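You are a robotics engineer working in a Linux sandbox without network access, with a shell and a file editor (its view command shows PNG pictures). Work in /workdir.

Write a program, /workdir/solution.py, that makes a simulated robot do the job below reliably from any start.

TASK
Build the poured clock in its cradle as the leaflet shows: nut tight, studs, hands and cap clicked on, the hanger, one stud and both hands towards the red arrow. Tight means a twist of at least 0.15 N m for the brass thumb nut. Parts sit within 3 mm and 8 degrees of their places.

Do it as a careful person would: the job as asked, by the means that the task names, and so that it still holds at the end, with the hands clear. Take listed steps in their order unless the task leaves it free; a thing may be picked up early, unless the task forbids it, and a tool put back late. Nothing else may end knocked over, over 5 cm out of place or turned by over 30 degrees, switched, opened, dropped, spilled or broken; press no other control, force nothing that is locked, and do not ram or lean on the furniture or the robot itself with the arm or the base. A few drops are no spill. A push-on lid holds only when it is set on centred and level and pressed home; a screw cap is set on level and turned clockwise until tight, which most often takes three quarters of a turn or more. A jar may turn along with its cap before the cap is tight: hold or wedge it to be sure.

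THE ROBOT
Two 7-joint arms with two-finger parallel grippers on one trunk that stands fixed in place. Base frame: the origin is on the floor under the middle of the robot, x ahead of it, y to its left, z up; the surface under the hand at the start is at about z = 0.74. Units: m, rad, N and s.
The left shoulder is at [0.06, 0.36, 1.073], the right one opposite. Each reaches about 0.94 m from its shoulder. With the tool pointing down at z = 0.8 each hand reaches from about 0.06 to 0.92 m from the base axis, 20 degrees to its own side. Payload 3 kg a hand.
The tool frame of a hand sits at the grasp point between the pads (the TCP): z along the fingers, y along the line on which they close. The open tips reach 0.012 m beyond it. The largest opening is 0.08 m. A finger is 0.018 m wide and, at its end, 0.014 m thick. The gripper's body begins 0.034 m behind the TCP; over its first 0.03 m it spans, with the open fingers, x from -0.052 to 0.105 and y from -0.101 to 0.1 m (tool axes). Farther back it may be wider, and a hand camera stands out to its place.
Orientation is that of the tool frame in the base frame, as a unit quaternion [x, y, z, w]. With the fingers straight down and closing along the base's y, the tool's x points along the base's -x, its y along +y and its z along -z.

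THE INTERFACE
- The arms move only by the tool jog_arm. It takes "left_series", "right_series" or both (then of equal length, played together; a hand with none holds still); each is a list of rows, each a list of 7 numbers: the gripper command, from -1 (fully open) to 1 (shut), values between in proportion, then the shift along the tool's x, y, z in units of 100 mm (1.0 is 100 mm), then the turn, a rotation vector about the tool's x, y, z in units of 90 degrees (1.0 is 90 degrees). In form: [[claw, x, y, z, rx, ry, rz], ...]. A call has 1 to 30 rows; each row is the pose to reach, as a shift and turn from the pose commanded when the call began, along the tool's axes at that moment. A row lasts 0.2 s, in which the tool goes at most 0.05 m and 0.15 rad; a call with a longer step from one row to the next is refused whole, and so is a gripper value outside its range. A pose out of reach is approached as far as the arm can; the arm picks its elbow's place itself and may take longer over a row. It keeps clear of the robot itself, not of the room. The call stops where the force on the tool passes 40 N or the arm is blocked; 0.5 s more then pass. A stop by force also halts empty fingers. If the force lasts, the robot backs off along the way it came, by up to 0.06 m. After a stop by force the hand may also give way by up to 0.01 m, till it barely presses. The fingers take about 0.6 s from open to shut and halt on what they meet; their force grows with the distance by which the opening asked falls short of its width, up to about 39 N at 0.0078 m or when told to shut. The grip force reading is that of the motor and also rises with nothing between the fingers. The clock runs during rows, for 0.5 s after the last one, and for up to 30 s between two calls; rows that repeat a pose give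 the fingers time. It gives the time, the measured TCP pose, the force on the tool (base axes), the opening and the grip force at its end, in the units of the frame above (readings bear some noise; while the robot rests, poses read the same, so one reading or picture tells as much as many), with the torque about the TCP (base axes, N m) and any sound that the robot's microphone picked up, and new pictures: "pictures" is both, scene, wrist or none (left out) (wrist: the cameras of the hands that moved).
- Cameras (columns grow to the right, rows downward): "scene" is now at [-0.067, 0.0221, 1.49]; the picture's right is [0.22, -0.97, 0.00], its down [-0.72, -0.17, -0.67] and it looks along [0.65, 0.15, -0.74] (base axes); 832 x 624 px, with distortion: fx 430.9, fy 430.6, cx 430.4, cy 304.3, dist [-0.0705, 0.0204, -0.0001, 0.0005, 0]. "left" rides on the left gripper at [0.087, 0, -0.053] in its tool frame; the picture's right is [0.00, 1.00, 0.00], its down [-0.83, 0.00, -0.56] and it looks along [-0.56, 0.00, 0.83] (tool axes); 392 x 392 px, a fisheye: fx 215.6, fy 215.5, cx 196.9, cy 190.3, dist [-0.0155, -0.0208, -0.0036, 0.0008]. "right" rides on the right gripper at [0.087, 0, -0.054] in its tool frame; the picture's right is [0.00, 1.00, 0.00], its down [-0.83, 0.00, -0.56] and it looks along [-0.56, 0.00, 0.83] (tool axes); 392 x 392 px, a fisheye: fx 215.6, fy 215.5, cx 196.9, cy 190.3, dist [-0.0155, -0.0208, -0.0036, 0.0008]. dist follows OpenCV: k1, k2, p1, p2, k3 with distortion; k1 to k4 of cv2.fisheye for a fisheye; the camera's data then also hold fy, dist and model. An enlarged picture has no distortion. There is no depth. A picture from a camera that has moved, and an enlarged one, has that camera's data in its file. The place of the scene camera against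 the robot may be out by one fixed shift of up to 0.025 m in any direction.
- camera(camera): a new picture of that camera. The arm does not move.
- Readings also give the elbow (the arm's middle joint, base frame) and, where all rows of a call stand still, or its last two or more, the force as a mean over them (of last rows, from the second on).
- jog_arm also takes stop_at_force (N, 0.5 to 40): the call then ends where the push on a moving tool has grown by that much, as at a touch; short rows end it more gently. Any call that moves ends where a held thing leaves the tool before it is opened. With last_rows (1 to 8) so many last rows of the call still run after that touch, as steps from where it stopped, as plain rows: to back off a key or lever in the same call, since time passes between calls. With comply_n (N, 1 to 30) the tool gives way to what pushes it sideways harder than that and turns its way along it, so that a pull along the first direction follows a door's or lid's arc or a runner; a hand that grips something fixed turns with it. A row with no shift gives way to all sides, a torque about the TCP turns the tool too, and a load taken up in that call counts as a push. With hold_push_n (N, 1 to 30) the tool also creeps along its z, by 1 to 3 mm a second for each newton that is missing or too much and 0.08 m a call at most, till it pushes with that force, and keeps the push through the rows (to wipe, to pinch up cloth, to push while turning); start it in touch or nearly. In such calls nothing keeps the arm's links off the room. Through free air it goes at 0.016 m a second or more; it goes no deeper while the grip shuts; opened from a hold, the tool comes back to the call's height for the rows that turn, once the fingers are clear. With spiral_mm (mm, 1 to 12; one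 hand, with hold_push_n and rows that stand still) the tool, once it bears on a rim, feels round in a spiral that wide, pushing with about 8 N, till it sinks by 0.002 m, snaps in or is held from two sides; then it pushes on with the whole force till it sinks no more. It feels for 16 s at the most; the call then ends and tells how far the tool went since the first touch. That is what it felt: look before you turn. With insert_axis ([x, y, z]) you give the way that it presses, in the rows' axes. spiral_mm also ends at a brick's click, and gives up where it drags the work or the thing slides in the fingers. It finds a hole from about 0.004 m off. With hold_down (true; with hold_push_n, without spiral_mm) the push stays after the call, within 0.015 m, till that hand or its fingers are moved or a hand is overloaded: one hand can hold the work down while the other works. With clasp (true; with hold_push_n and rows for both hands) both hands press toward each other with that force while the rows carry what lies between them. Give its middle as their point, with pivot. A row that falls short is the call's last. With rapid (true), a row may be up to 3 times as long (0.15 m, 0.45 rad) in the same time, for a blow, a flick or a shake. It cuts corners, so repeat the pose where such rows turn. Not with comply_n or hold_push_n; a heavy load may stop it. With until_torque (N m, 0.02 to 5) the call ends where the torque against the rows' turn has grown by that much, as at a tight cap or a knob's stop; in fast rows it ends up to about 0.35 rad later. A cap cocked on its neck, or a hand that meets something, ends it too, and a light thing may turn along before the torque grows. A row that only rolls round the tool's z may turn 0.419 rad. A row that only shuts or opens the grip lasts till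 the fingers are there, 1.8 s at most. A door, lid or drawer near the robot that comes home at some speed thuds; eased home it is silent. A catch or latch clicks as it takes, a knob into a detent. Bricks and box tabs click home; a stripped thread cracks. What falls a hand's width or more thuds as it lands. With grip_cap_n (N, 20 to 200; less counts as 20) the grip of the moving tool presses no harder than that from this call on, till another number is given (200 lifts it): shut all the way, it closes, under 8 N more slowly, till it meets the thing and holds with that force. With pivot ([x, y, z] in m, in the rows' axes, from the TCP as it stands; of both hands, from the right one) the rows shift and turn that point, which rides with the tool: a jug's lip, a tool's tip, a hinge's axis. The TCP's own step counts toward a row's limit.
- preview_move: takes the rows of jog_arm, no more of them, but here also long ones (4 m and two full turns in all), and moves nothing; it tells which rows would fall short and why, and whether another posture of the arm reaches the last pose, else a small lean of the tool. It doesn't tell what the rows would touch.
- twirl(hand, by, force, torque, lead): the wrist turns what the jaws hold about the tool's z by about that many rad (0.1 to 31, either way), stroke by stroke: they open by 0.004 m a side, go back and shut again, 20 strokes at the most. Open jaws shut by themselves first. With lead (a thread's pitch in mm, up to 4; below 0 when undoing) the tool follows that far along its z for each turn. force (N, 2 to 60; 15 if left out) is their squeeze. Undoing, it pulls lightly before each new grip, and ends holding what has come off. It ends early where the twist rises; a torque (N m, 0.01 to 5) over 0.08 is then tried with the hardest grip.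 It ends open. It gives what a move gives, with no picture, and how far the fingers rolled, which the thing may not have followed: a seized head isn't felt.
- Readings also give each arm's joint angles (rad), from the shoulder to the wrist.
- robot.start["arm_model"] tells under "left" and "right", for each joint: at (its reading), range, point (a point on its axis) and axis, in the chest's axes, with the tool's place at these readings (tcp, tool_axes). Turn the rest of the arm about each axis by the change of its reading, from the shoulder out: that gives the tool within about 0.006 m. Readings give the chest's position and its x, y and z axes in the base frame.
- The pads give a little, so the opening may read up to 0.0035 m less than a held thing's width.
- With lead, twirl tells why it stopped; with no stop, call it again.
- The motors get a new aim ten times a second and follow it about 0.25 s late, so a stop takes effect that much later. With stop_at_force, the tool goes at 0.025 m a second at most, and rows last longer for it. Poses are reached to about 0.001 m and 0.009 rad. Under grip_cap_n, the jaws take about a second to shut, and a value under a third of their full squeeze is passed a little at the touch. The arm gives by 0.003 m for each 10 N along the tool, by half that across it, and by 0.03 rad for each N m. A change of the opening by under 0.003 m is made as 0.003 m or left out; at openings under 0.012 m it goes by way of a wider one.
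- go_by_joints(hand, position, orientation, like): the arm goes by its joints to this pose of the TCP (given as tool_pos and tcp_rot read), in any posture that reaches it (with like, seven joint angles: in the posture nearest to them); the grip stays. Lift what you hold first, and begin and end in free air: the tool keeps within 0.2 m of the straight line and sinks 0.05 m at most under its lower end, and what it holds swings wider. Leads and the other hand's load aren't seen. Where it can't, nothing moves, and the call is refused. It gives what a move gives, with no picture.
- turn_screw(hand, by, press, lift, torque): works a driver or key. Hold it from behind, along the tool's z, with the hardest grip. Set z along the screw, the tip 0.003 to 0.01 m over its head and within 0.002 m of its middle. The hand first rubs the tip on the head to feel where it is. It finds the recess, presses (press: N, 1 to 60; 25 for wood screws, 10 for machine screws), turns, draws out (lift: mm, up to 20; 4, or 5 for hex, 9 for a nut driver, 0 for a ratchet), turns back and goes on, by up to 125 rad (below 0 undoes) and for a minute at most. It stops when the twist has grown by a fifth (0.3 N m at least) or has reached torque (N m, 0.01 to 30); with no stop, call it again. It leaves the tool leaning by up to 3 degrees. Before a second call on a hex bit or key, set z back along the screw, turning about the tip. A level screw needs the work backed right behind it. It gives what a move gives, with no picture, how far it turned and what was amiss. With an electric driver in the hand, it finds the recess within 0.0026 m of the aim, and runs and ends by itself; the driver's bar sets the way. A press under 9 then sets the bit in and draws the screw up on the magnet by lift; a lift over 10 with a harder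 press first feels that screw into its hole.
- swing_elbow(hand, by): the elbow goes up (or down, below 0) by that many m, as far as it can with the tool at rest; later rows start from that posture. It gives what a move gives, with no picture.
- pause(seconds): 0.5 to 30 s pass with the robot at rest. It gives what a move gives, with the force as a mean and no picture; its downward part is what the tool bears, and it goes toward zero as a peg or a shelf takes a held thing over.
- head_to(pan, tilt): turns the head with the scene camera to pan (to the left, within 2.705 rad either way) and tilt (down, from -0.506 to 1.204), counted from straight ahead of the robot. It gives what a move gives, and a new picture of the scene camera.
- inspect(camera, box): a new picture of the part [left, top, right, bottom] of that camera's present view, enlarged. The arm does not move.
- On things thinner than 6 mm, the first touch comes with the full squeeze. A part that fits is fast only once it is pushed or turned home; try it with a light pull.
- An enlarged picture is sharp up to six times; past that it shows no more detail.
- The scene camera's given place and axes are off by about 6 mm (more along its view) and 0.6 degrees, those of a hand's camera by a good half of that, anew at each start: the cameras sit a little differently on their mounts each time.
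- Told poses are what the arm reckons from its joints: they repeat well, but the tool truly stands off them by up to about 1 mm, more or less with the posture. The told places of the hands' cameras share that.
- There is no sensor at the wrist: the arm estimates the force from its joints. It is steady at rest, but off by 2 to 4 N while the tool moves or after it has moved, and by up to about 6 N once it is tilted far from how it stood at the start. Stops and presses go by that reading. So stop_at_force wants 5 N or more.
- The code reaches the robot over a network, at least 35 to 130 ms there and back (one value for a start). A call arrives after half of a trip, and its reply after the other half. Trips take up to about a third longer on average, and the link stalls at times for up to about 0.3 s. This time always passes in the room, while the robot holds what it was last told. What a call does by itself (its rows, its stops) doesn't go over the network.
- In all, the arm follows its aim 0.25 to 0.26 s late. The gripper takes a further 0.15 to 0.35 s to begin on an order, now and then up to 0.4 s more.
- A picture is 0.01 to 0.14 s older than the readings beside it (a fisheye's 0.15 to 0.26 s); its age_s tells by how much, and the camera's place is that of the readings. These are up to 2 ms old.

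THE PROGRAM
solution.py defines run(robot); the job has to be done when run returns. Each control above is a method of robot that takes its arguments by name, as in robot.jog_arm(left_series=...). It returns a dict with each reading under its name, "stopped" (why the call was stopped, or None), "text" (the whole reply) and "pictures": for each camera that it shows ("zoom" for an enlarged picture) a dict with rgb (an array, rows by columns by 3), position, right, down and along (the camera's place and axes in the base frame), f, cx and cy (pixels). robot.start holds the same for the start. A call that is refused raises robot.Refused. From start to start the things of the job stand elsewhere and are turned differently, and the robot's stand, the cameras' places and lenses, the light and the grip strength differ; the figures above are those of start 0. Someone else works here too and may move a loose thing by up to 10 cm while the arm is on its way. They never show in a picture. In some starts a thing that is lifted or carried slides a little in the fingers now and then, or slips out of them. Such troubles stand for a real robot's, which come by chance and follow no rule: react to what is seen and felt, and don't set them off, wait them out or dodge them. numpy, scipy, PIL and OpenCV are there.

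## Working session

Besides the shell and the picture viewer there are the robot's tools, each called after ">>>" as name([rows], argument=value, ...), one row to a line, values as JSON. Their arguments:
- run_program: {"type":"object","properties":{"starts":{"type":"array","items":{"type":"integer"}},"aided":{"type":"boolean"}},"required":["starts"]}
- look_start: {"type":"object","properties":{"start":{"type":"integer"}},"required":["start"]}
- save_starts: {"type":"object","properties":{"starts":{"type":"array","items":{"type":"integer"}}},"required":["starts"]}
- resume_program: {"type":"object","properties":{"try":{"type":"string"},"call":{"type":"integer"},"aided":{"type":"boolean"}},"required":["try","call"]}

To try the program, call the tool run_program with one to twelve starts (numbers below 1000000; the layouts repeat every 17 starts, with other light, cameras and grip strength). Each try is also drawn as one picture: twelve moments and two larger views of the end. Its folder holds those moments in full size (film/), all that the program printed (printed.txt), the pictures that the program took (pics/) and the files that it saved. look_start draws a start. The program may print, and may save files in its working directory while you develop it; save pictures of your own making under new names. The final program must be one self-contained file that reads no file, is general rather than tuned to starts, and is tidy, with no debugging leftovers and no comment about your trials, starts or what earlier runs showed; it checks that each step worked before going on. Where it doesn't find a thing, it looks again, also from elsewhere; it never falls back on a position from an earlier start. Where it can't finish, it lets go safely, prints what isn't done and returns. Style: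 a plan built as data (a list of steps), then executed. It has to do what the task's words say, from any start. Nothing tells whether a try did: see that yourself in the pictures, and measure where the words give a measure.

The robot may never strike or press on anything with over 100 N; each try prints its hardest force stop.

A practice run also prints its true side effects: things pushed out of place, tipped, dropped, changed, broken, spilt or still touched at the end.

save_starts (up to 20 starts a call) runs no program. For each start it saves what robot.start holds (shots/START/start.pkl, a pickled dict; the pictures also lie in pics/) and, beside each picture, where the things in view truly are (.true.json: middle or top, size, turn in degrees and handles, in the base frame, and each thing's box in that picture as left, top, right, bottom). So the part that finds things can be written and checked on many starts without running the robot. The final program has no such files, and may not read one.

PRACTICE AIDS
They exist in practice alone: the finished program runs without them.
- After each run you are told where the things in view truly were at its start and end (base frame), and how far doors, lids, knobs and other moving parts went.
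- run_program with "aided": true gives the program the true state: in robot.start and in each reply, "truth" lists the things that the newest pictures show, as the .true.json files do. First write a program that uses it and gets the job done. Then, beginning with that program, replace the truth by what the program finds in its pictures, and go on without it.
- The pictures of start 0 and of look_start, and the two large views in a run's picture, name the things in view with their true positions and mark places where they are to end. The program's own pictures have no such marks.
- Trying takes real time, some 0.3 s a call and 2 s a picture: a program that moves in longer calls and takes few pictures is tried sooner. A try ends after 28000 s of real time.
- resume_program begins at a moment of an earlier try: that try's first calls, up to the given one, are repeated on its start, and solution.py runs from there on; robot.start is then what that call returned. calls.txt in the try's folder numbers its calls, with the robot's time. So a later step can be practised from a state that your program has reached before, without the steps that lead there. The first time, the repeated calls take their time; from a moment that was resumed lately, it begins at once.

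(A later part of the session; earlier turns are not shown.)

```bash
cd /workdir; ls; wc -l src/*; cat dev/mk
```

```text
dev
pics
runs
shots
solution.py
src
start0
  107 src/a_base.py
  158 src/b_vision.py
  116 src/c_parts.py
  285 src/d_arm.py
  167 src/e_survey.py
   84 src/f_plan.py
  729 src/g_job.py
 1646 total
#!/bin/bash
# mk [final] | mk LAST ATTEMPTS [RUN FIRST]
cd /workdir
if [ "$1" = final ]; then cat src/[a-z]_*.py > solution.py; exit; fi
{ cat src/[a-z]_*.py dev/hook.py; echo "LAST=${1:-99}; ATTEMPTS=${2:-ATTEMPTS}; RESUME='$3'; FIRST=${4:-0}; SAVE=${SAVE:-1}"; [ -n "$EXTRA" ] && cat $EXTRA; } > solution.py
python3 -m py_compile solution.py && rm -rf __pycache__
[ -n "$3" ] && grep "=== step $4 " runs/$3/log.txt
exit 0
```

```bash
cd /workdir; sed -n 1,330p src/g_job.py
```

```text
# ---------------------------------------------------------------- the job

POST_TOP, FACE_TOP, PIN_TIP = 46 * MM, 52 * MM, 77 * MM
ALL_LEANS = np.arange(-180, 180, 5) * DEG
RIM_HEADINGS = (np.array(sorted(range(-50, 51, 5), key=abs)) - 70) * DEG  # of the left fingers at the face's rim
LAYINGS = [(18, 25, 25), (21, 27, 13)]  # the face's slope, its height (mm), and how far askew of the posts it may be
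PLAY = 1.5 * DEG  # the movement turns this far in its nest when the nut is tightened
ATTEMPTS = 7

Step = namedtuple("Step", "text action seats")


class Seat:
    """A part's place in the clock, from sizes in mm above the table.

    Until it is fastened the part rests proud of it. It comes down by the lead from where it first meets the shaft
    or the hole, and stays higher by the miss if it is not in line. The camera aims by the landmark.
    """

    def __init__(self, kind, height, proud, lead, miss, landmark, radius=0.0, hour=0):
        self.kind, self.part = kind, PARTS[kind]
        self.pose = flat((0, 0, 0), -hour * 30 * DEG) @ Pose([radius * MM, 0, height * MM])
        self.proud, self.lead, self.miss = MM * np.array([proud, lead, miss])
        self.landmark = placed(landmark, Pose(-height * MM * UP))


def near_misses(twists=(0,)):
    """Small shifts and turns with which to feel for a hole, the likeliest first."""
    grid = sorted(product(range(-4, 5), range(-2, 3), twists), key=lambda miss: norm(np.multiply(miss, (1, 1.4, 1.3))))
    return [flat((1.1 * MM * x, 1.1 * MM * y, 0), 0.7 * DEG * twist) for x, y, twist in grid[:31 * len(twists)]]


def rim_grasp(arm, contact, heading, slope, opening):
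    """A tool whose fingers point along the heading and down the slope, the lower pad's rear edge at the contact."""
    side = np.sign(arm.shoulder[1])
    rot = turn(z=heading + side * 90 * DEG) @ turn(x=side * (slope - 90 * DEG)) @ DOWN
    return Pose(contact + rot @ [0, -side * opening / 2, 6 * MM], rot)


def lever_path(arm, underside, heading):
    """Tool poses and openings that slide under the rim of the face, lever it up, and then lift it pinched."""
    ahead, pivot = level(heading), underside + 55 * MM * level(heading)

    def at(lift, slope, opening):
        return rim_grasp(arm, pivot + 0.13 * (np.sin(lift) * UP - np.cos(lift) * ahead), heading, slope, opening)

    under = [(at(0, 39 * DEG, WIDEST) + (-3 * MM * UP - back * ahead), WIDEST) for back in np.linspace(0.04, 0, 11)]
    lever = [(at(8 * DEG * share, (39 + 2 * share) * DEG, opening), opening)
             for share, opening in np.linspace((0, WIDEST), (1, 0.021), 13)]
    pinched = [(at(lift, slope, (6 * MM + 18 * MM * np.sin(slope - lift)) / np.cos(slope - lift)), 0.0)
               for lift, slope in np.linspace((8, 41), (23, 23), 13)[1:] * DEG]
    return under, lever, pinched


def pinch(arm):
    """How the face sits in a tool that has levered it up."""
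    return Pose([0, 0, 69 * MM], turn(x=np.sign(arm.shoulder[1]) * 90 * DEG)) @ Pose(-PARTS["face"].middle)


def laying_path(arm, start, underside):
    """Tool poses and openings that let the face down from the pinch onto its support, and draw back."""
    heading, first_slope = bearing(start.rot[:, 2]), np.arcsin(-start.rot[2, 2])
    first = start([0, np.sign(arm.shoulder[1]) * 3 * MM, -6 * MM])
    last = np.r_[first[:2], underside - 4 * MM] - 4 * MM * level(heading)
    path = []
    for share in np.linspace(0, 1, 21)[1:]:
        opening, slope = min(WIDEST, 0.008 + 0.094 * share), first_slope + 20 * DEG * max(0, share - 0.4) / 0.6
        tool = rim_grasp(arm, first + (last - first) * share, heading, slope, opening)
        path.append((tool + max(0, start(BODY)[:, 2].min() - tool(BODY)[:, 2].min()) * UP, opening))
    return path + [(path[-1][0] + -back * level(heading), WIDEST) for back in np.linspace(0, 0.04, 9)[1:]]


class Job:
    """What is known of the bench and the clock, and the skills that the steps are made of."""

    def __init__(self, robot):
        self.rig = Rig(robot)
        self.arms = self.rig.arms
        self.head = self.clock = self.stand = None
        self.terrain = Terrain(np.full(BENCH.shape[:2], TABLE + PIN_TIP))
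        self.skew, self.attempt = 0.0, 0  # the skew is the turn of the face against the arrow
        self.fitted, self.begun = [], None  # the seats that are done, and the one whose part is on its way in
        self.tried, self.setbacks = [], 0  # where parts were sought in vain, and how often the held one has failed

    # ------------------------------------------------------------ knowing where things are

    def get_ready(self):
        for arm in self.arms:
            arm.park(self.terrain, WIDEST)
            arm.calibrate()
        self.head = Head(self.rig)
        self.survey_bench()

    def park(self, keep=None):
        for arm in self.arms:
            if arm is not keep and not arm.is_parked:
                arm.park(self.terrain)

    def has(self, kind):
        return any(seat.kind == kind for seat in self.fitted)

    def target(self, seat):
        return self.clock @ flat((0, 0, 0), self.skew if seat.kind == "stud" else 0) @ seat.pose

    def survey_bench(self):
        """Looks over the bench with the arms out of the way, and measures the cradle anew if it has moved."""
        for _ in range(4):
            self.park()
            self.head.refresh()
            self.map_bench()
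            kind = "face" if self.has("face") else "cradle"
            seen = self.head.survey.things[kind][:1]
            if self.clock and seen and self.is_where_it_was(kind, seen[0]):
                return
            self.measure_clock(kind, seen)
        raise Trouble("the cradle does not stay in one place")

    def is_where_it_was(self, kind, seen):
        middle, known = PARTS[kind].middle, self.clock + (POST_TOP * UP if kind == "face" else 0)
        turned = kind == "cradle" and abs(wrap(seen.yaw - known.yaw)) > 5 * DEG
        return off_ray(self.head.camera.at, seen(middle), known(middle)) < 5 * MM and not turned

    def measure_clock(self, kind, seen):
        rough = (seen or self.search_bench(kind))[0]
        if kind == "cradle":
            self.clock = None
            found = self.measure(kind, rough, 20)
        else:
            shape, rough = BASE + placed(PARTS["face"].shape, Pose(POST_TOP * UP)), flat([*rough.at[:2], TABLE])
            views = self.examine(rough(drum(150, 18)), 20)
            found = likeliest(views, shape, [guess(pose, (10, 10, 2), (0.1, 0.1, 5)) for pose in spun(rough)])
            if found.support < 0.6:
                raise Trouble("the cradle is not to be made out")
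        self.clock = flat(found.pose.at, found.pose.yaw)
        if seen:
            self.head.learn(kind, seen[0], self.clock + (POST_TOP * UP if kind == "face" else 0))

    def loose(self, survey, kind):
        """The things of a kind that a survey shows apart from the clock, the nearest first."""
        if self.has(kind) and kind != "stud":
            return []
        taken = [self.clock(PARTS["cradle"].middle)] if self.clock and kind == "cap" else []
        if kind in ("stud", "nut"):
            taken = [self.target(seat)([0, 0, 30 * MM if seat.kind == "movement" else 4 * MM]) for seat in self.fitted]
        things = [pose for pose in survey.things[kind]
                  if all(off_ray(survey.eye, pose(PARTS[kind].middle), point) > 16 * MM for point in taken)]
        return sorted(things, key=lambda pose: norm(pose.at[:2]))

    def map_bench(self, without=None):
        """Makes the terrain from the survey and the clock, leaving out the thing that is about to be taken."""
        survey, solids = self.head.survey, []
        for kind, part in PARTS.items():
            things = self.loose(survey, kind)
            if kind == "cradle" and self.clock:
                things, solids = [self.clock], [self.clock(solid) for solid in NEST]
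            if without and without[0] == kind:
                things = [pose for pose in things if off_ray(survey.eye, pose.at, without[1].at) > part.width / 2 + 8 * MM]
            things += [self.target(seat) for seat in self.fitted if seat.kind == kind]
            solids += [pose(solid) for pose in things for _, solid in part.shape]
        if self.stand:
            solids.append(self.stand(drum(52, 0)))
        self.terrain = Terrain(survey.ground, solids)

    def stations(self, arm, point, height):
        """Two poses from which the hand's camera has a point in view, from other sides at each attempt."""
        azimuth = bearing(point - arm.shoulder)
        heading = azimuth + (0, 50, -50)[self.attempt % 3] * DEG
        poses = []
        for offset in np.array([(0.06, -0.03, height + 0.03), (0, 0.03, height)]):
            for back, rise in sorted(product(np.arange(0, 0.3, 0.01), (0, 0.02, 0.04, 0.07)), key=sum):
                place = flat(point, heading)(offset) + rise * UP + back * (0.15 * UP - level(azimuth))
                lean = np.clip(4 * (back - offset[0]), 0, 20 * DEG)
                pose = Pose(place, turn(*level(azimuth - 90 * DEG) * lean) @ attitude(heading))
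                if arm.stretch(pose) < FULL_STRETCH - 0.01 and arm.clear(pose, self.terrain):
                    break
            poses.append(pose)
        return poses

    def nearest_arm(self, point):
        return min((arm for arm in self.arms if not arm.load), key=lambda arm: norm(point - arm.shoulder))

    def examine(self, points, margin, arm=None):
        """Two views of these points by a hand's camera."""
        middle = (points.min(0) + points.max(0)) / 2
        arm = arm or self.nearest_arm(middle)
        self.park(keep=arm)
        views = []
        for pose in self.stations(arm, middle, 0.04 + 0.35 * np.ptp(points, axis=0).max()):
            arm.travel(pose, self.terrain, WIDEST)
            views.append(arm.look(points, margin))
        return views

    def measure(self, kind, rough, doubt, arm=None):
        views = self.examine(rough(points_of(PARTS[kind].shape)), 2.2 * doubt + 4, arm)
        found = identify(kind, views, rough, doubt)
        if found.support < 0.6:
            raise Trouble(f"the {kind} is not where it was seen")
        return found

    def search_bench(self, kind):
        """Looks for a kind of thing with the hands' cameras, from places all over the bench."""
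        for distance, side in product((0.55, 0.72), (-0.2, 0.2, -0.45, 0.45)):
            spot = np.array([distance, side, TABLE])
            arm = self.nearest_arm(spot)
            self.park(keep=arm)
            arm.travel(arm.drawn_in(Pose(spot + 0.2 * UP, attitude(bearing(spot - arm.shoulder)))), self.terrain, WIDEST)
            things = self.loose(Survey([arm.look(spot[None], 250)]), kind)
            if things:
                return things
        raise Trouble(f"no {kind} is to be found")

    def failures_at(self, pose):
        return sum(norm(pose.at - spot) < 15 * MM for spot in self.tried)

    def find(self, kind):
        """Measures a loose thing of this kind and takes it off the terrain."""
        self.survey_bench()
        seen = self.loose(self.head.survey, kind)
        rough = min(seen or self.search_bench(kind), key=self.failures_at)
        doubt = 10 if self.failures_at(rough) else 7
        self.tried.append(rough.at)
        found = self.measure(kind, rough, doubt)
        if seen:
            self.head.learn(kind, rough, found.pose)
        self.map_bench(without=(kind, found.pose))
        return found

    # ------------------------------------------------------------ taking and placing

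    def free_spot(self):
        """A bare place on the table that both arms reach."""
        candidates = sorted(block(range(400, 520, 10), range(-200, 201, 20), [TABLE / MM]),
                            key=lambda spot: norm(spot[:2] - [0.46, 0]))
        for margin, spot in product((100, 60, 35), candidates):
            if self.terrain.clearance(spot[None], margin) > -MM:
                return spot
        raise Trouble("there is no free place on the table")

    def stopovers(self, part):
        """The poses in which a part may be put down on the way: upright ones, and ones on its side."""
        spot = self.free_spot()
        upright = spun(Pose(spot - points_of(part.shape)[:, 2].min() * UP))
        lying = [pose @ Pose(rot=turn(y=90 * DEG) @ turn(z=half)) @ Pose(-part.middle)
                 for pose in spun(Pose(spot + part.width / 2 * UP)) for half in (0, np.pi)]
        return upright, lying if part.rolls else []

    def detours(self, part, start, goals):
        """Sets of poses on the table that take a part nearer to the goals, the most useful first."""
        upright, lying = self.stopovers(part)
        middle = Pose(upright[0](part.middle))
        if start.tilt < 60 * DEG:
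            yield upright
        onward = plan_route(self.arms, self.terrain, part, lying, goals, ALL_LEANS)
        if onward:
            pose = onward.pick @ onward.hold
            yield [pose @ Pose(part.middle, turn(y=tip * DEG) @ turn(z=half)) @ Pose(-part.middle) + 2 * MM * UP
                   for tip in (0, 15, -15) for half in (0, np.pi)]
        yield [pose @ Pose(rot=start.rot) @ Pose(-part.middle) for pose in spun(middle)]

    def rests(self, seat):
        return alike(seat.part, self.target(seat) + seat.proud * UP)

    def take(self, seats, found):
        """Takes a part so that it can go into one of the seats, by way of the table if need be. Returns the arm."""
        kind, part = seats[0].kind, seats[0].part
        for _ in range(4):
            found = found or self.find(kind)
            start = self.grounded(part, found.pose)

            def first_route(choices, leans=ALL_LEANS):
                routes = (plan_route(self.arms, self.terrain, part, alike(part, start), goals, leans) for goals in choices)
                return next(filter(None, routes), None)

            direct = first_route(map(self.rests, seats), [0.0] if kind == "nut" else ALL_LEANS)
            route = direct or first_route(self.detours(part, start, sum(map(self.rests, seats), [])))
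            if not route:
                raise Trouble(f"there is no way to take the {kind}")
            self.pick(kind, found, start, route)
            if direct:
                return route.arm
            self.put_down(route.arm, route.place @ route.hold)
            found = None
        raise Trouble(f"the {kind} does not come within reach of its place")

    def grounded(self, part, pose):
        """The pose with its height set right against the terrain, if it is only a little off."""
        gap = self.terrain.clearance(pose(points_of(part.shape)), 0)
        return pose + (-gap if abs(gap) < 2 * MM else 0) * UP

    def sight(self, arm, hover, shape, estimate, opening=None):
        """Locates a thing under a tool pose, first with the hand turned aside, and ends in that pose.

        A camera tells best what is to its left and right, so the thing's height is left open in each view.
        """
        pivot = Pose(estimate.pose.at)
        turned = [pivot @ flat(12 * MM * UP, yaw * DEG) @ pivot.inverse @ hover for yaw in (80, -80, 55, -55, 30, -30)]
        crowding = crowding_costs(self.terrain, turned, finger_points(0, opening or arm.reading("grip_width")))
        aside = (pose for pose, cost in zip(turned, crowding) if cost + arm.strain(pose) < 3 and arm.reaches(pose))
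        from_above = hover.rot[2, 0] > np.sin(40 * DEG)
        for pose in [*islice(aside, 0 if from_above else 1), hover]:
            arm.travel(pose, self.terrain, opening)
            held = placed(PARTS[arm.load].shape, arm.pose @ arm.hold) if arm.load else []
            view = arm.look(points_of(held + placed(shape, estimate.pose)), 8)
            if arm.load:
                self.check_load(arm, view)
                view.blank([arm.pose(solid) for solid in arm.carried()])
            estimate = observe(view, shape, widened(estimate, (0.1, 0.1, 0.8)))
            if estimate.support < 0.4:
                return None
        return estimate.pose

    def pick(self, kind, found, start, route):
        arm, part = route.arm, PARTS[kind]
        self.park(keep=arm)
        seen = self.sight(arm, route.pick + 0.025 * UP, part.shape, widened(found, 1.5), min(WIDEST, part.width + 2 * GAP))
        if not seen:
            raise Trouble(f"the {kind} has moved")
        tool = route.pick + (seen.at - start.at)
        arm.grip(part.width + GAP)
        if arm.lower(tool) > 2 * MM:
            raise Trouble(f"something is in the way at the {kind}")
        arm.grip(0)
        if not arm.grips(kind):
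            raise Trouble(f"the fingers do not close on the {kind}")
        place = arm.pose.inverse(tool(route.hold.at))
        arm.load, arm.hold = kind, Pose(place * [1, 0, 1], route.hold.rot)
        self.tried, self.setbacks = [], 0
        arm.rise(0.03)
```

```bash
cd /workdir; sed -n 330,700p src/g_job.py
```

```text
        arm.rise(0.03)
        self.check_load(arm)

    def check_load(self, arm, view=None):
        """Makes sure that the part is still between the fingers, and sees in a view how it sits there."""
        part = PARTS[arm.load]
        if not arm.grips(arm.load):
            raise Trouble(f"the {arm.load} is not properly between the fingers")
        if not view:
            return
        view.camera, camera = arm.lens, view.camera
        sight_line = arm.hold.inverse(arm.lens.at) - part.middle
        end_on = abs(sight_line[2]) > 0.9 * norm(sight_line)  # then the outline does not tell the tilt
        turns = np.array([0.3, 0.1 if end_on else 2.5, 2 if part.sides == 2 else 0.3])
        seen = observe(view, part.shape, guess(arm.hold, (0.1, 0.3, 1), turns))
        if seen.support < 0.6:
            slid = observe(view, part.shape, guess(arm.hold, (2, 0.3, 3), turns * [1, 3, 3]))
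            seen = slid if slid.support > max(0.55, seen.support + 0.15) else seen
        if seen.support < 0.35:
            raise Trouble(f"the {arm.load} has shifted in the fingers")
        view.camera, arm.hold = camera, seen.pose

    def let_go(self, arm):
        arm.move(arm.aim, min(WIDEST, arm.reading("grip_width") + GAP), rest=3, touching=True)
        arm.load = None
        arm.rise(0.03)

    def put_down(self, arm, goal):
        arm.travel(goal @ arm.hold.inverse + 0.015 * UP, self.terrain)
        self.check_load(arm, arm.look(arm.pose(arm.hold(points_of(PARTS[arm.load].shape))), 8))
        arm.lower(goal @ arm.hold.inverse)
        self.let_go(arm)

    def insert(self, arm, seats):
        """Puts the held part into the first of the seats that it gets to. Returns its final pose there."""
        fingers = finger_points(seats[0].part.width, seats[0].part.width + GAP)
        for seat in seats:
            tools = [rest @ arm.hold.inverse + 2 * MM * UP for rest in self.rests(seat)]
            _, tool = best_pose([arm], self.terrain, tools, fingers)
            if tool:
                break
        else:
            raise Trouble(f"the {arm.load} cannot be put in as it is held")
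        frame, goal = self.target(seat), tool @ arm.hold + -2 * MM * UP
        hover = tool + ((seat.lead + 4 * MM) * UP - 22 * MM * tool.rot[:, 2] * [1, 1, 0])
        mark = self.sight(arm, hover, seat.landmark, guess(frame, (2.5, 2.5, 0.5), (0.1, 0.1, 1.5)))
        if not mark:
            raise Trouble(f"the place of the {seat.kind} is not where it was")
        mark = flat([*mark.at[:2], frame.at[2]], mark.yaw if seat.kind == "movement" else frame.yaw)
        tool = mark @ frame.inverse @ goal @ arm.hold.inverse
        self.begun = seat
        for miss in near_misses((0, 1, -1) if seat.kind == "movement" else (0,)):
            aimed = Pose(tool.at + turn(z=bearing(tool.rot[:, 1]) - 90 * DEG) @ miss.at, miss.rot @ tool.rot)
            arm.move(aimed + (seat.lead + 2 * MM) * UP, step=4 * MM)
            if arm.lower(aimed + -1.5 * MM * UP, slow=seat.lead + 3.5 * MM) - 1.5 * MM < seat.miss / 2:
                return mark
            arm.rise(4 * MM)
            self.check_load(arm)
        raise Trouble(f"the {seat.kind} does not go into its place")

    def seat_part(self, *seats):
        """Sees to it that a part rests in a seat, the farthest one if it can. Returns the arm and the final pose."""
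        seats = sorted(seats, key=lambda seat: -self.target(seat).at[0])
        arm, found = next((arm for arm in self.arms if arm.load), None), None
        if arm or self.begun:
            self.survey_bench()
        if self.begun and not arm:
            target = self.target(self.begun)
            with suppress(Trouble):
                found = self.measure(self.begun.kind, target + self.begun.proud * UP, 3)
                if self.is_seated(self.begun, found.pose, target):
                    return self.nearest_arm(target.at), Pose([*found.pose.at[:2], target.at[2]], target.rot)
                self.map_bench(without=(self.begun.kind, found.pose))
        self.begun = None
        arm = arm or self.take(seats, found)
        return arm, self.insert(arm, seats)

    def is_seated(self, seat, pose, target):
        offset = target.inverse @ pose
        return (norm(offset.at[:2]) < 4.5 * MM and -2.5 * MM < offset.at[2] < seat.proud + 2 * MM
                and offset.tilt < 10 * DEG and (not seat.part.sides or abs(offset.yaw) < 5 * DEG))

    def glance(self, arm, seat, target):
        """Checks from where the hand is that a part is in its seat, and returns its pose."""
        part = seat.part
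        shape = [(None, solid) for _, solid in seat.landmark if solid[:, 2].max() > part.height + 2 * MM]
        turns = (3, 3, 5) if part.sides else (0.5, 0.5, 0.1)
        view = arm.look(target(points_of(part.shape)), 8)
        seen = observe(view, part.shape + shape, guess(target + seat.proud / 2 * UP, (1.5, 1.5, 1), turns))
        if seen.support < 0.45 or not self.is_seated(seat, seen.pose, target):
            raise Trouble(f"the {seat.kind} is not in its place")
        return seen.pose

    # ------------------------------------------------------------ the movement

    def fit_movement(self, seat):
        arm, _ = self.seat_part(seat)
        if arm.load:
            self.let_go(arm)
        found = self.measure(seat.kind, self.target(seat), 3, arm)
        if not self.is_seated(seat, found.pose, self.target(seat)) or found.pose.tilt > 2.5 * DEG:
            raise Trouble("the movement is not down in the nest with its hanger to the arrow")
        self.clock = flat([*found.pose.at[:2], self.clock.at[2]], self.clock.yaw)

    # ------------------------------------------------------------ the face

    def is_passable(self, arm, path):
        tools = [tool for tool, _ in path[::3]]
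        return min(self.terrain.clearance(tool(BODY), 5) for tool in tools) > -2 * MM and all(map(arm.reaches, tools[::3]))

    def lift_face(self, arm, face):
        """Levers the face off its stand and pinches its rim."""
        for heading in np.sign(arm.shoulder[1]) * RIM_HEADINGS:
            under, lever, pinched = lever_path(arm, face.at, heading)
            if self.is_passable(arm, under + lever + pinched):
                break
        else:
            raise Trouble("there is no way to lift the face")
        self.stand = flat(face.at, heading)
        self.park(keep=arm)
        arm.travel(under[0][0], Terrain(self.terrain.heights, [face(points_of(PARTS["face"].shape))]), WIDEST)
        seen = observe(self.head.look(face(drum(110, 0))), PARTS["face"].shape, guess(face, (3, 3, 0.1), 0.1))
        if seen.support < 0.4 or norm(seen.pose.at - face.at) > 4 * MM:
            raise Trouble("the face has moved")
        arm.follow(*zip(*under), stop_at_force=8)
        arm.follow(*zip(*lever), touching=True)
        arm.grip(0, touching=True)
        arm.follow(*zip(*pinched), touching=True)
        arm.load, arm.hold = "face", pinch(arm)
        arm.move(arm.aim + 0.05 * UP, step=0.01)
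        self.check_load(arm)

    def release_over(self, arm, support):
        """Where to loosen the pinch over a support: the place of the face's middle, with the tool's orientation."""
        for (slope, height, askew), heading in product(LAYINGS, np.sign(arm.shoulder[1]) * RIM_HEADINGS):
            release = Pose(support.at + height * MM * UP, rim_grasp(arm, support.at, heading, slope * DEG, 0).rot)
            tool = release @ Pose(-pinch(arm)(PARTS["face"].middle))
            if (abs(wrap(heading - support.yaw, 90 * DEG)) < askew * DEG
                    and self.is_passable(arm, laying_path(arm, tool, support.at[2]))):
                return release
        raise Trouble("there is no way to lay the face down")

    def hold_face(self, arm, release):
        """Brings the face to this release pose, as the head camera sees it."""
        part = PARTS["face"]
        arm.travel(release @ Pose(-arm.hold(part.middle)), self.terrain)
        for _ in range(2):
            self.check_load(arm)
            held, doubt = arm.pose @ arm.hold, np.kron(np.eye(2), arm.pose.rot)
            first = Estimate(held, doubt @ guess(None, (4, 0.3, 4), (2, 0.5, 2)).cov @ doubt.T, 0)
            seen = observe(self.head.look(held(drum(110, 0))), part.shape, first)
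            if seen.support < 0.4:
                raise Trouble("the face has shifted in the fingers")
            arm.hold = arm.pose.inverse @ seen.pose
            arm.move(release @ Pose(-arm.hold(part.middle)), step=0.01)

    def check_cradle(self, arm):
        view = self.head.look(self.clock(points_of(BASE)))
        view.blank([arm.pose(solid) for solid in arm.carried() + [BODY]])
        seen = observe(view, BASE, guess(self.clock, (3, 3, 0.1), (0.1, 0.1, 1)))
        if seen.support < 0.3 or norm(seen.pose.at - self.clock.at) > 5 * MM:
            raise Trouble("the cradle has moved")

    def lay_face(self, arm, release, support):
        """Lowers the face to the release pose, feeling for the shaft, and lets it down from there."""
        for miss in near_misses()[:15]:
            goal = release @ Pose(-arm.hold(PARTS["face"].middle)) + 2 * miss.at
            arm.move(goal + 17 * MM * UP, step=0.01)
            if arm.lower(goal, slow=17 * MM) < 3 * MM:
                break
            arm.rise(5 * MM)
        else:
            raise Trouble("the face does not go over the shaft")
        arm.load = None
        arm.follow(*zip(*laying_path(arm, goal, support.at[2])), touching=True)
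        arm.move(arm.aim + (0.08 * UP - 0.02 * level(bearing(goal.rot[:, 2]))), step=0.02)

    def fit_face(self, seat):
        if not self.begun:
            face = self.find("face").pose
            arm, self.stand = self.nearest_arm(face.at), flat(face.at)
            self.map_bench(without=("face", face))
            release = self.release_over(arm, self.target(seat))
            self.lift_face(arm, self.stand)
            self.hold_face(arm, release + 0.02 * UP)
            self.check_cradle(arm)
            self.lay_face(arm, release, self.target(seat))
            self.begun = seat
        self.map_bench()
        found = self.measure("face", self.target(seat), 3)
        if not self.is_seated(seat, found.pose, self.target(seat)) or found.pose.tilt > 2 * DEG:
            raise Trouble("the face does not lie flat round the shaft")

    def read_skew(self, arm):
        face = self.clock + POST_TOP * UP
        views = self.examine(face(points_of(PARTS["face"].shape)), 8, arm)
        found = likeliest(views, PARTS["face"].shape, [guess(face, 2, 0.1)])
        if found.support < 0.6:
            raise Trouble("the face is not where it was")
        self.skew = wrap(hole_bearing(views, found.pose) - self.clock.yaw, 90 * DEG)
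        return found.pose

    def align_face(self, arm):
        """Turns the loose face with both fingertips until a stud hole is towards the arrow."""
        for _ in range(6):
            face = self.read_skew(arm)
            if abs(self.skew - PLAY) < 1.5 * DEG:
                return
            swing = 1.5 * (PLAY - self.skew)
            touch = Pose(face.at + (6 * MM + TIP) * UP, attitude(bearing(face.at - arm.shoulder) - swing / 2))
            arm.travel(touch + 0.025 * UP, self.terrain, 0.07)
            arm.lower(touch + -3 * MM * UP, slow=7 * MM)
            start = arm.pose + -1.5 * MM * UP
            arm.follow([start] + arm.line(start, Pose(start.at, turn(z=swing) @ start.rot), 8 * MM), touching=True)
            arm.rise(0.03)
        raise Trouble("the face does not turn")

    # ------------------------------------------------------------ the nut

    def locate_nut(self, arm):
        """The pose of the nut on the shaft, by its top: its side mirrors the face."""
        shape = NUT_TOP + shaft_above(66)
        first = guess(self.clock + 2 * MM * UP, (2, 2, 2), 0.05)
        found = likeliest(self.examine(first.pose(points_of(shape)), 12, arm), shape, [first])
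        if found.support < 0.5:
            raise Trouble("the nut is not on the shaft")
        return found.pose + FACE_TOP * UP

    def screw(self, arm, torques, way=1):
        """Gives the nut a turn, clockwise or back, for each of the torques. Tells whether it came tight twice."""
        if arm.load:
            middle = arm.pose(arm.hold.at)
        else:
            middle = self.locate_nut(arm).at
            tool = Pose(middle + (TIP + 0.025) * UP, attitude(bearing(middle - arm.shoulder)))
            arm.travel(tool, self.terrain, PARTS["nut"].width + GAP)
        stops = 0
        for torque in torques:
            if not arm.load:
                place = Pose([*middle[:2], self.clock.at[2] + FACE_TOP + TIP + 2 * MM], attitude(arm.aim.yaw + np.pi))
                if arm.lower(place) > 2 * MM:
                    raise Trouble("something is in the way at the nut")
            grip = {"force": 60, "torque": torque} if torque else {"force": 20 if way > 0 else 60}
            reply = self.rig.call("twirl", hand=arm.side, by=way * 6.3, lead=way * 0.75, **grip)
            arm.take_measured()
            arm.load, arm.opening = None, arm.reading("grip_width")
            stops = stops + 1 if reply["stopped"] and (not stops or reply["fingers rolled"] < 1) else 0
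            if stops == 2:
                break
        self.let_go(arm)
        return stops == 2

    def fit_nut(self, seat):
        """Runs the nut most of the way down, sets the face straight, and tightens the nut."""
        arm, _ = self.seat_part(seat)
        if arm.load:
            self.screw(arm, [None] * 4)
        else:
            self.screw(arm, [None], way=-1)
        self.align_face(arm)
        if not self.screw(arm, [0.25] * 7 + [0.2] * 3):
            raise Trouble("the nut does not come tight")
        if self.locate_nut(arm).at[2] > self.target(seat).at[2] + 2 * MM:
            raise Trouble("the nut is not down on the face")
        self.read_skew(arm)
        if abs(self.skew) > 4 * DEG:
            raise Trouble("the face has turned away from the arrow")

    # ------------------------------------------------------------ studs, hands and cap

    def pressing_poses(self, seat, target):
        """Tool poses that put a fingertip on a part, and the opening for them.

        The clock would tip under a push on a stud alone, so the other finger bears on the face beyond the shaft.
        """
        top = target.at + (seat.proud + seat.part.height) * UP
        if seat.kind != "stud":
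            opening, across = (0.0 if seat.kind == "cap" else 0.01), 0.0
            frames = spun(Pose(top))
        else:
            opening, across = WIDEST, 47 * MM
            frames = [flat(top, target.yaw) @ Pose(rot=turn(y=-3 * DEG) @ turn(z=side * 90 * DEG)) for side in (1, -1)]
        poses = []
        for frame, lean in product(frames, (0, 10, -10, 20, -20)):
            rot = frame.rot @ attitude(0, lean * DEG)
            contact = [8 * MM * np.sign(lean), across * np.sign(rot[:, 1] @ target.rot[:, 0]), TIP]
            poses.append(Pose(top - rot @ contact, rot))
        return poses, opening

    def press(self, arm, touch, stride):
        """Pushes straight down, harder with each stride, until the part snaps or the arm's limit is reached."""
        rest_force, snaps = arm.force, self.rig.snaps
        if arm.lower(touch + -3 * MM * UP, slow=7 * MM) > 6 * MM:
            raise Trouble("the part stands too high")
        push = arm.aim
        while self.rig.snaps == snaps and push.at[2] > touch.at[2] - 0.035:
            push += np.r_[0.12 * MM * (arm.force - rest_force)[:2], -stride]
            if arm.move(push, touching=True)["stopped"]:
                break
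        arm.rise(0.03)

    def click_on(self, *seats):
        snaps = self.rig.snaps
        arm, target = self.seat_part(*seats)
        if arm.load:
            self.let_go(arm)
        poses, opening = self.pressing_poses(self.begun, target)
        arm, touch = best_pose(self.arms, self.terrain, poses, finger_points(opening, opening) - [0, 0, 0.01])
        if not touch:
            raise Trouble(f"no finger gets onto the {self.begun.kind}")
        self.park(keep=arm)
        for stride in (2.5 * MM, 6 * MM):
            arm.travel(touch + 0.03 * UP, self.terrain, max(opening, 0.03))
            seen = self.glance(arm, self.begun, target)
            if self.rig.snaps == snaps:
                arm.grip(opening)
                self.press(arm, touch + (seen.at - target.at) * [1, 1, 0], stride)
            if self.rig.snaps > snaps:
                return
        raise Trouble(f"the {self.begun.kind} does not click")

    # ------------------------------------------------------------ getting out of trouble

    def set_aside(self, arm):
        """Puts down what a hand holds, in the pose that is easiest."""
        if arm.load == "face":
            release = self.release_over(arm, self.stand)
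            with suppress(Trouble):
                self.hold_face(arm, release + 0.02 * UP)
            self.lay_face(arm, release, self.stand)
            return
        upright, lying = self.stopovers(PARTS[arm.load])
        tools = [goal @ arm.hold.inverse for goal in upright + lying]
        tool = min(tools, key=lambda tool: posture_cost(arm, tool))
        arm.travel(tool + 0.05 * UP, self.terrain)
        arm.lower(tool + -MM * UP, slow=0.05)
        self.let_go(arm)

    def recover(self, for_good=False):
        """Takes the hands out of the way. A held part gets a second chance and is then put down."""
        for arm in self.arms:
            if arm.load and arm.reading("grip_width") > MM:
                arm.rise(0.03)
                self.setbacks += 1
                if for_good or self.setbacks > 1 or arm.load == "face" or not arm.grips(arm.load):
                    self.set_aside(arm)
            elif arm.load or not arm.is_parked:
                self.let_go(arm)
        self.park()

    def carry_out(self, step):
        """Tells whether a step could be done, in several attempts if need be."""
        self.begun = None
        for self.attempt in range(ATTEMPTS):
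            try:
                if self.attempt:
                    self.recover()
                step.action(self, *(seat for seat in step.seats if seat not in self.fitted))
            except Trouble as trouble:
                print(f"{step.text}: {trouble}")
            else:
                self.fitted += [self.begun] if self.begun else []
                return True
        return False


def shaft_above(height):
    return [(cue, drum(radius, max(low, height), high)) for cue, radius, low, high
            in (("brass", 3.95, 52, 60.7), (None, 2.6, 61, 67.5), ("brass", 1.4, 67.5, 76.8)) if high > height]
```

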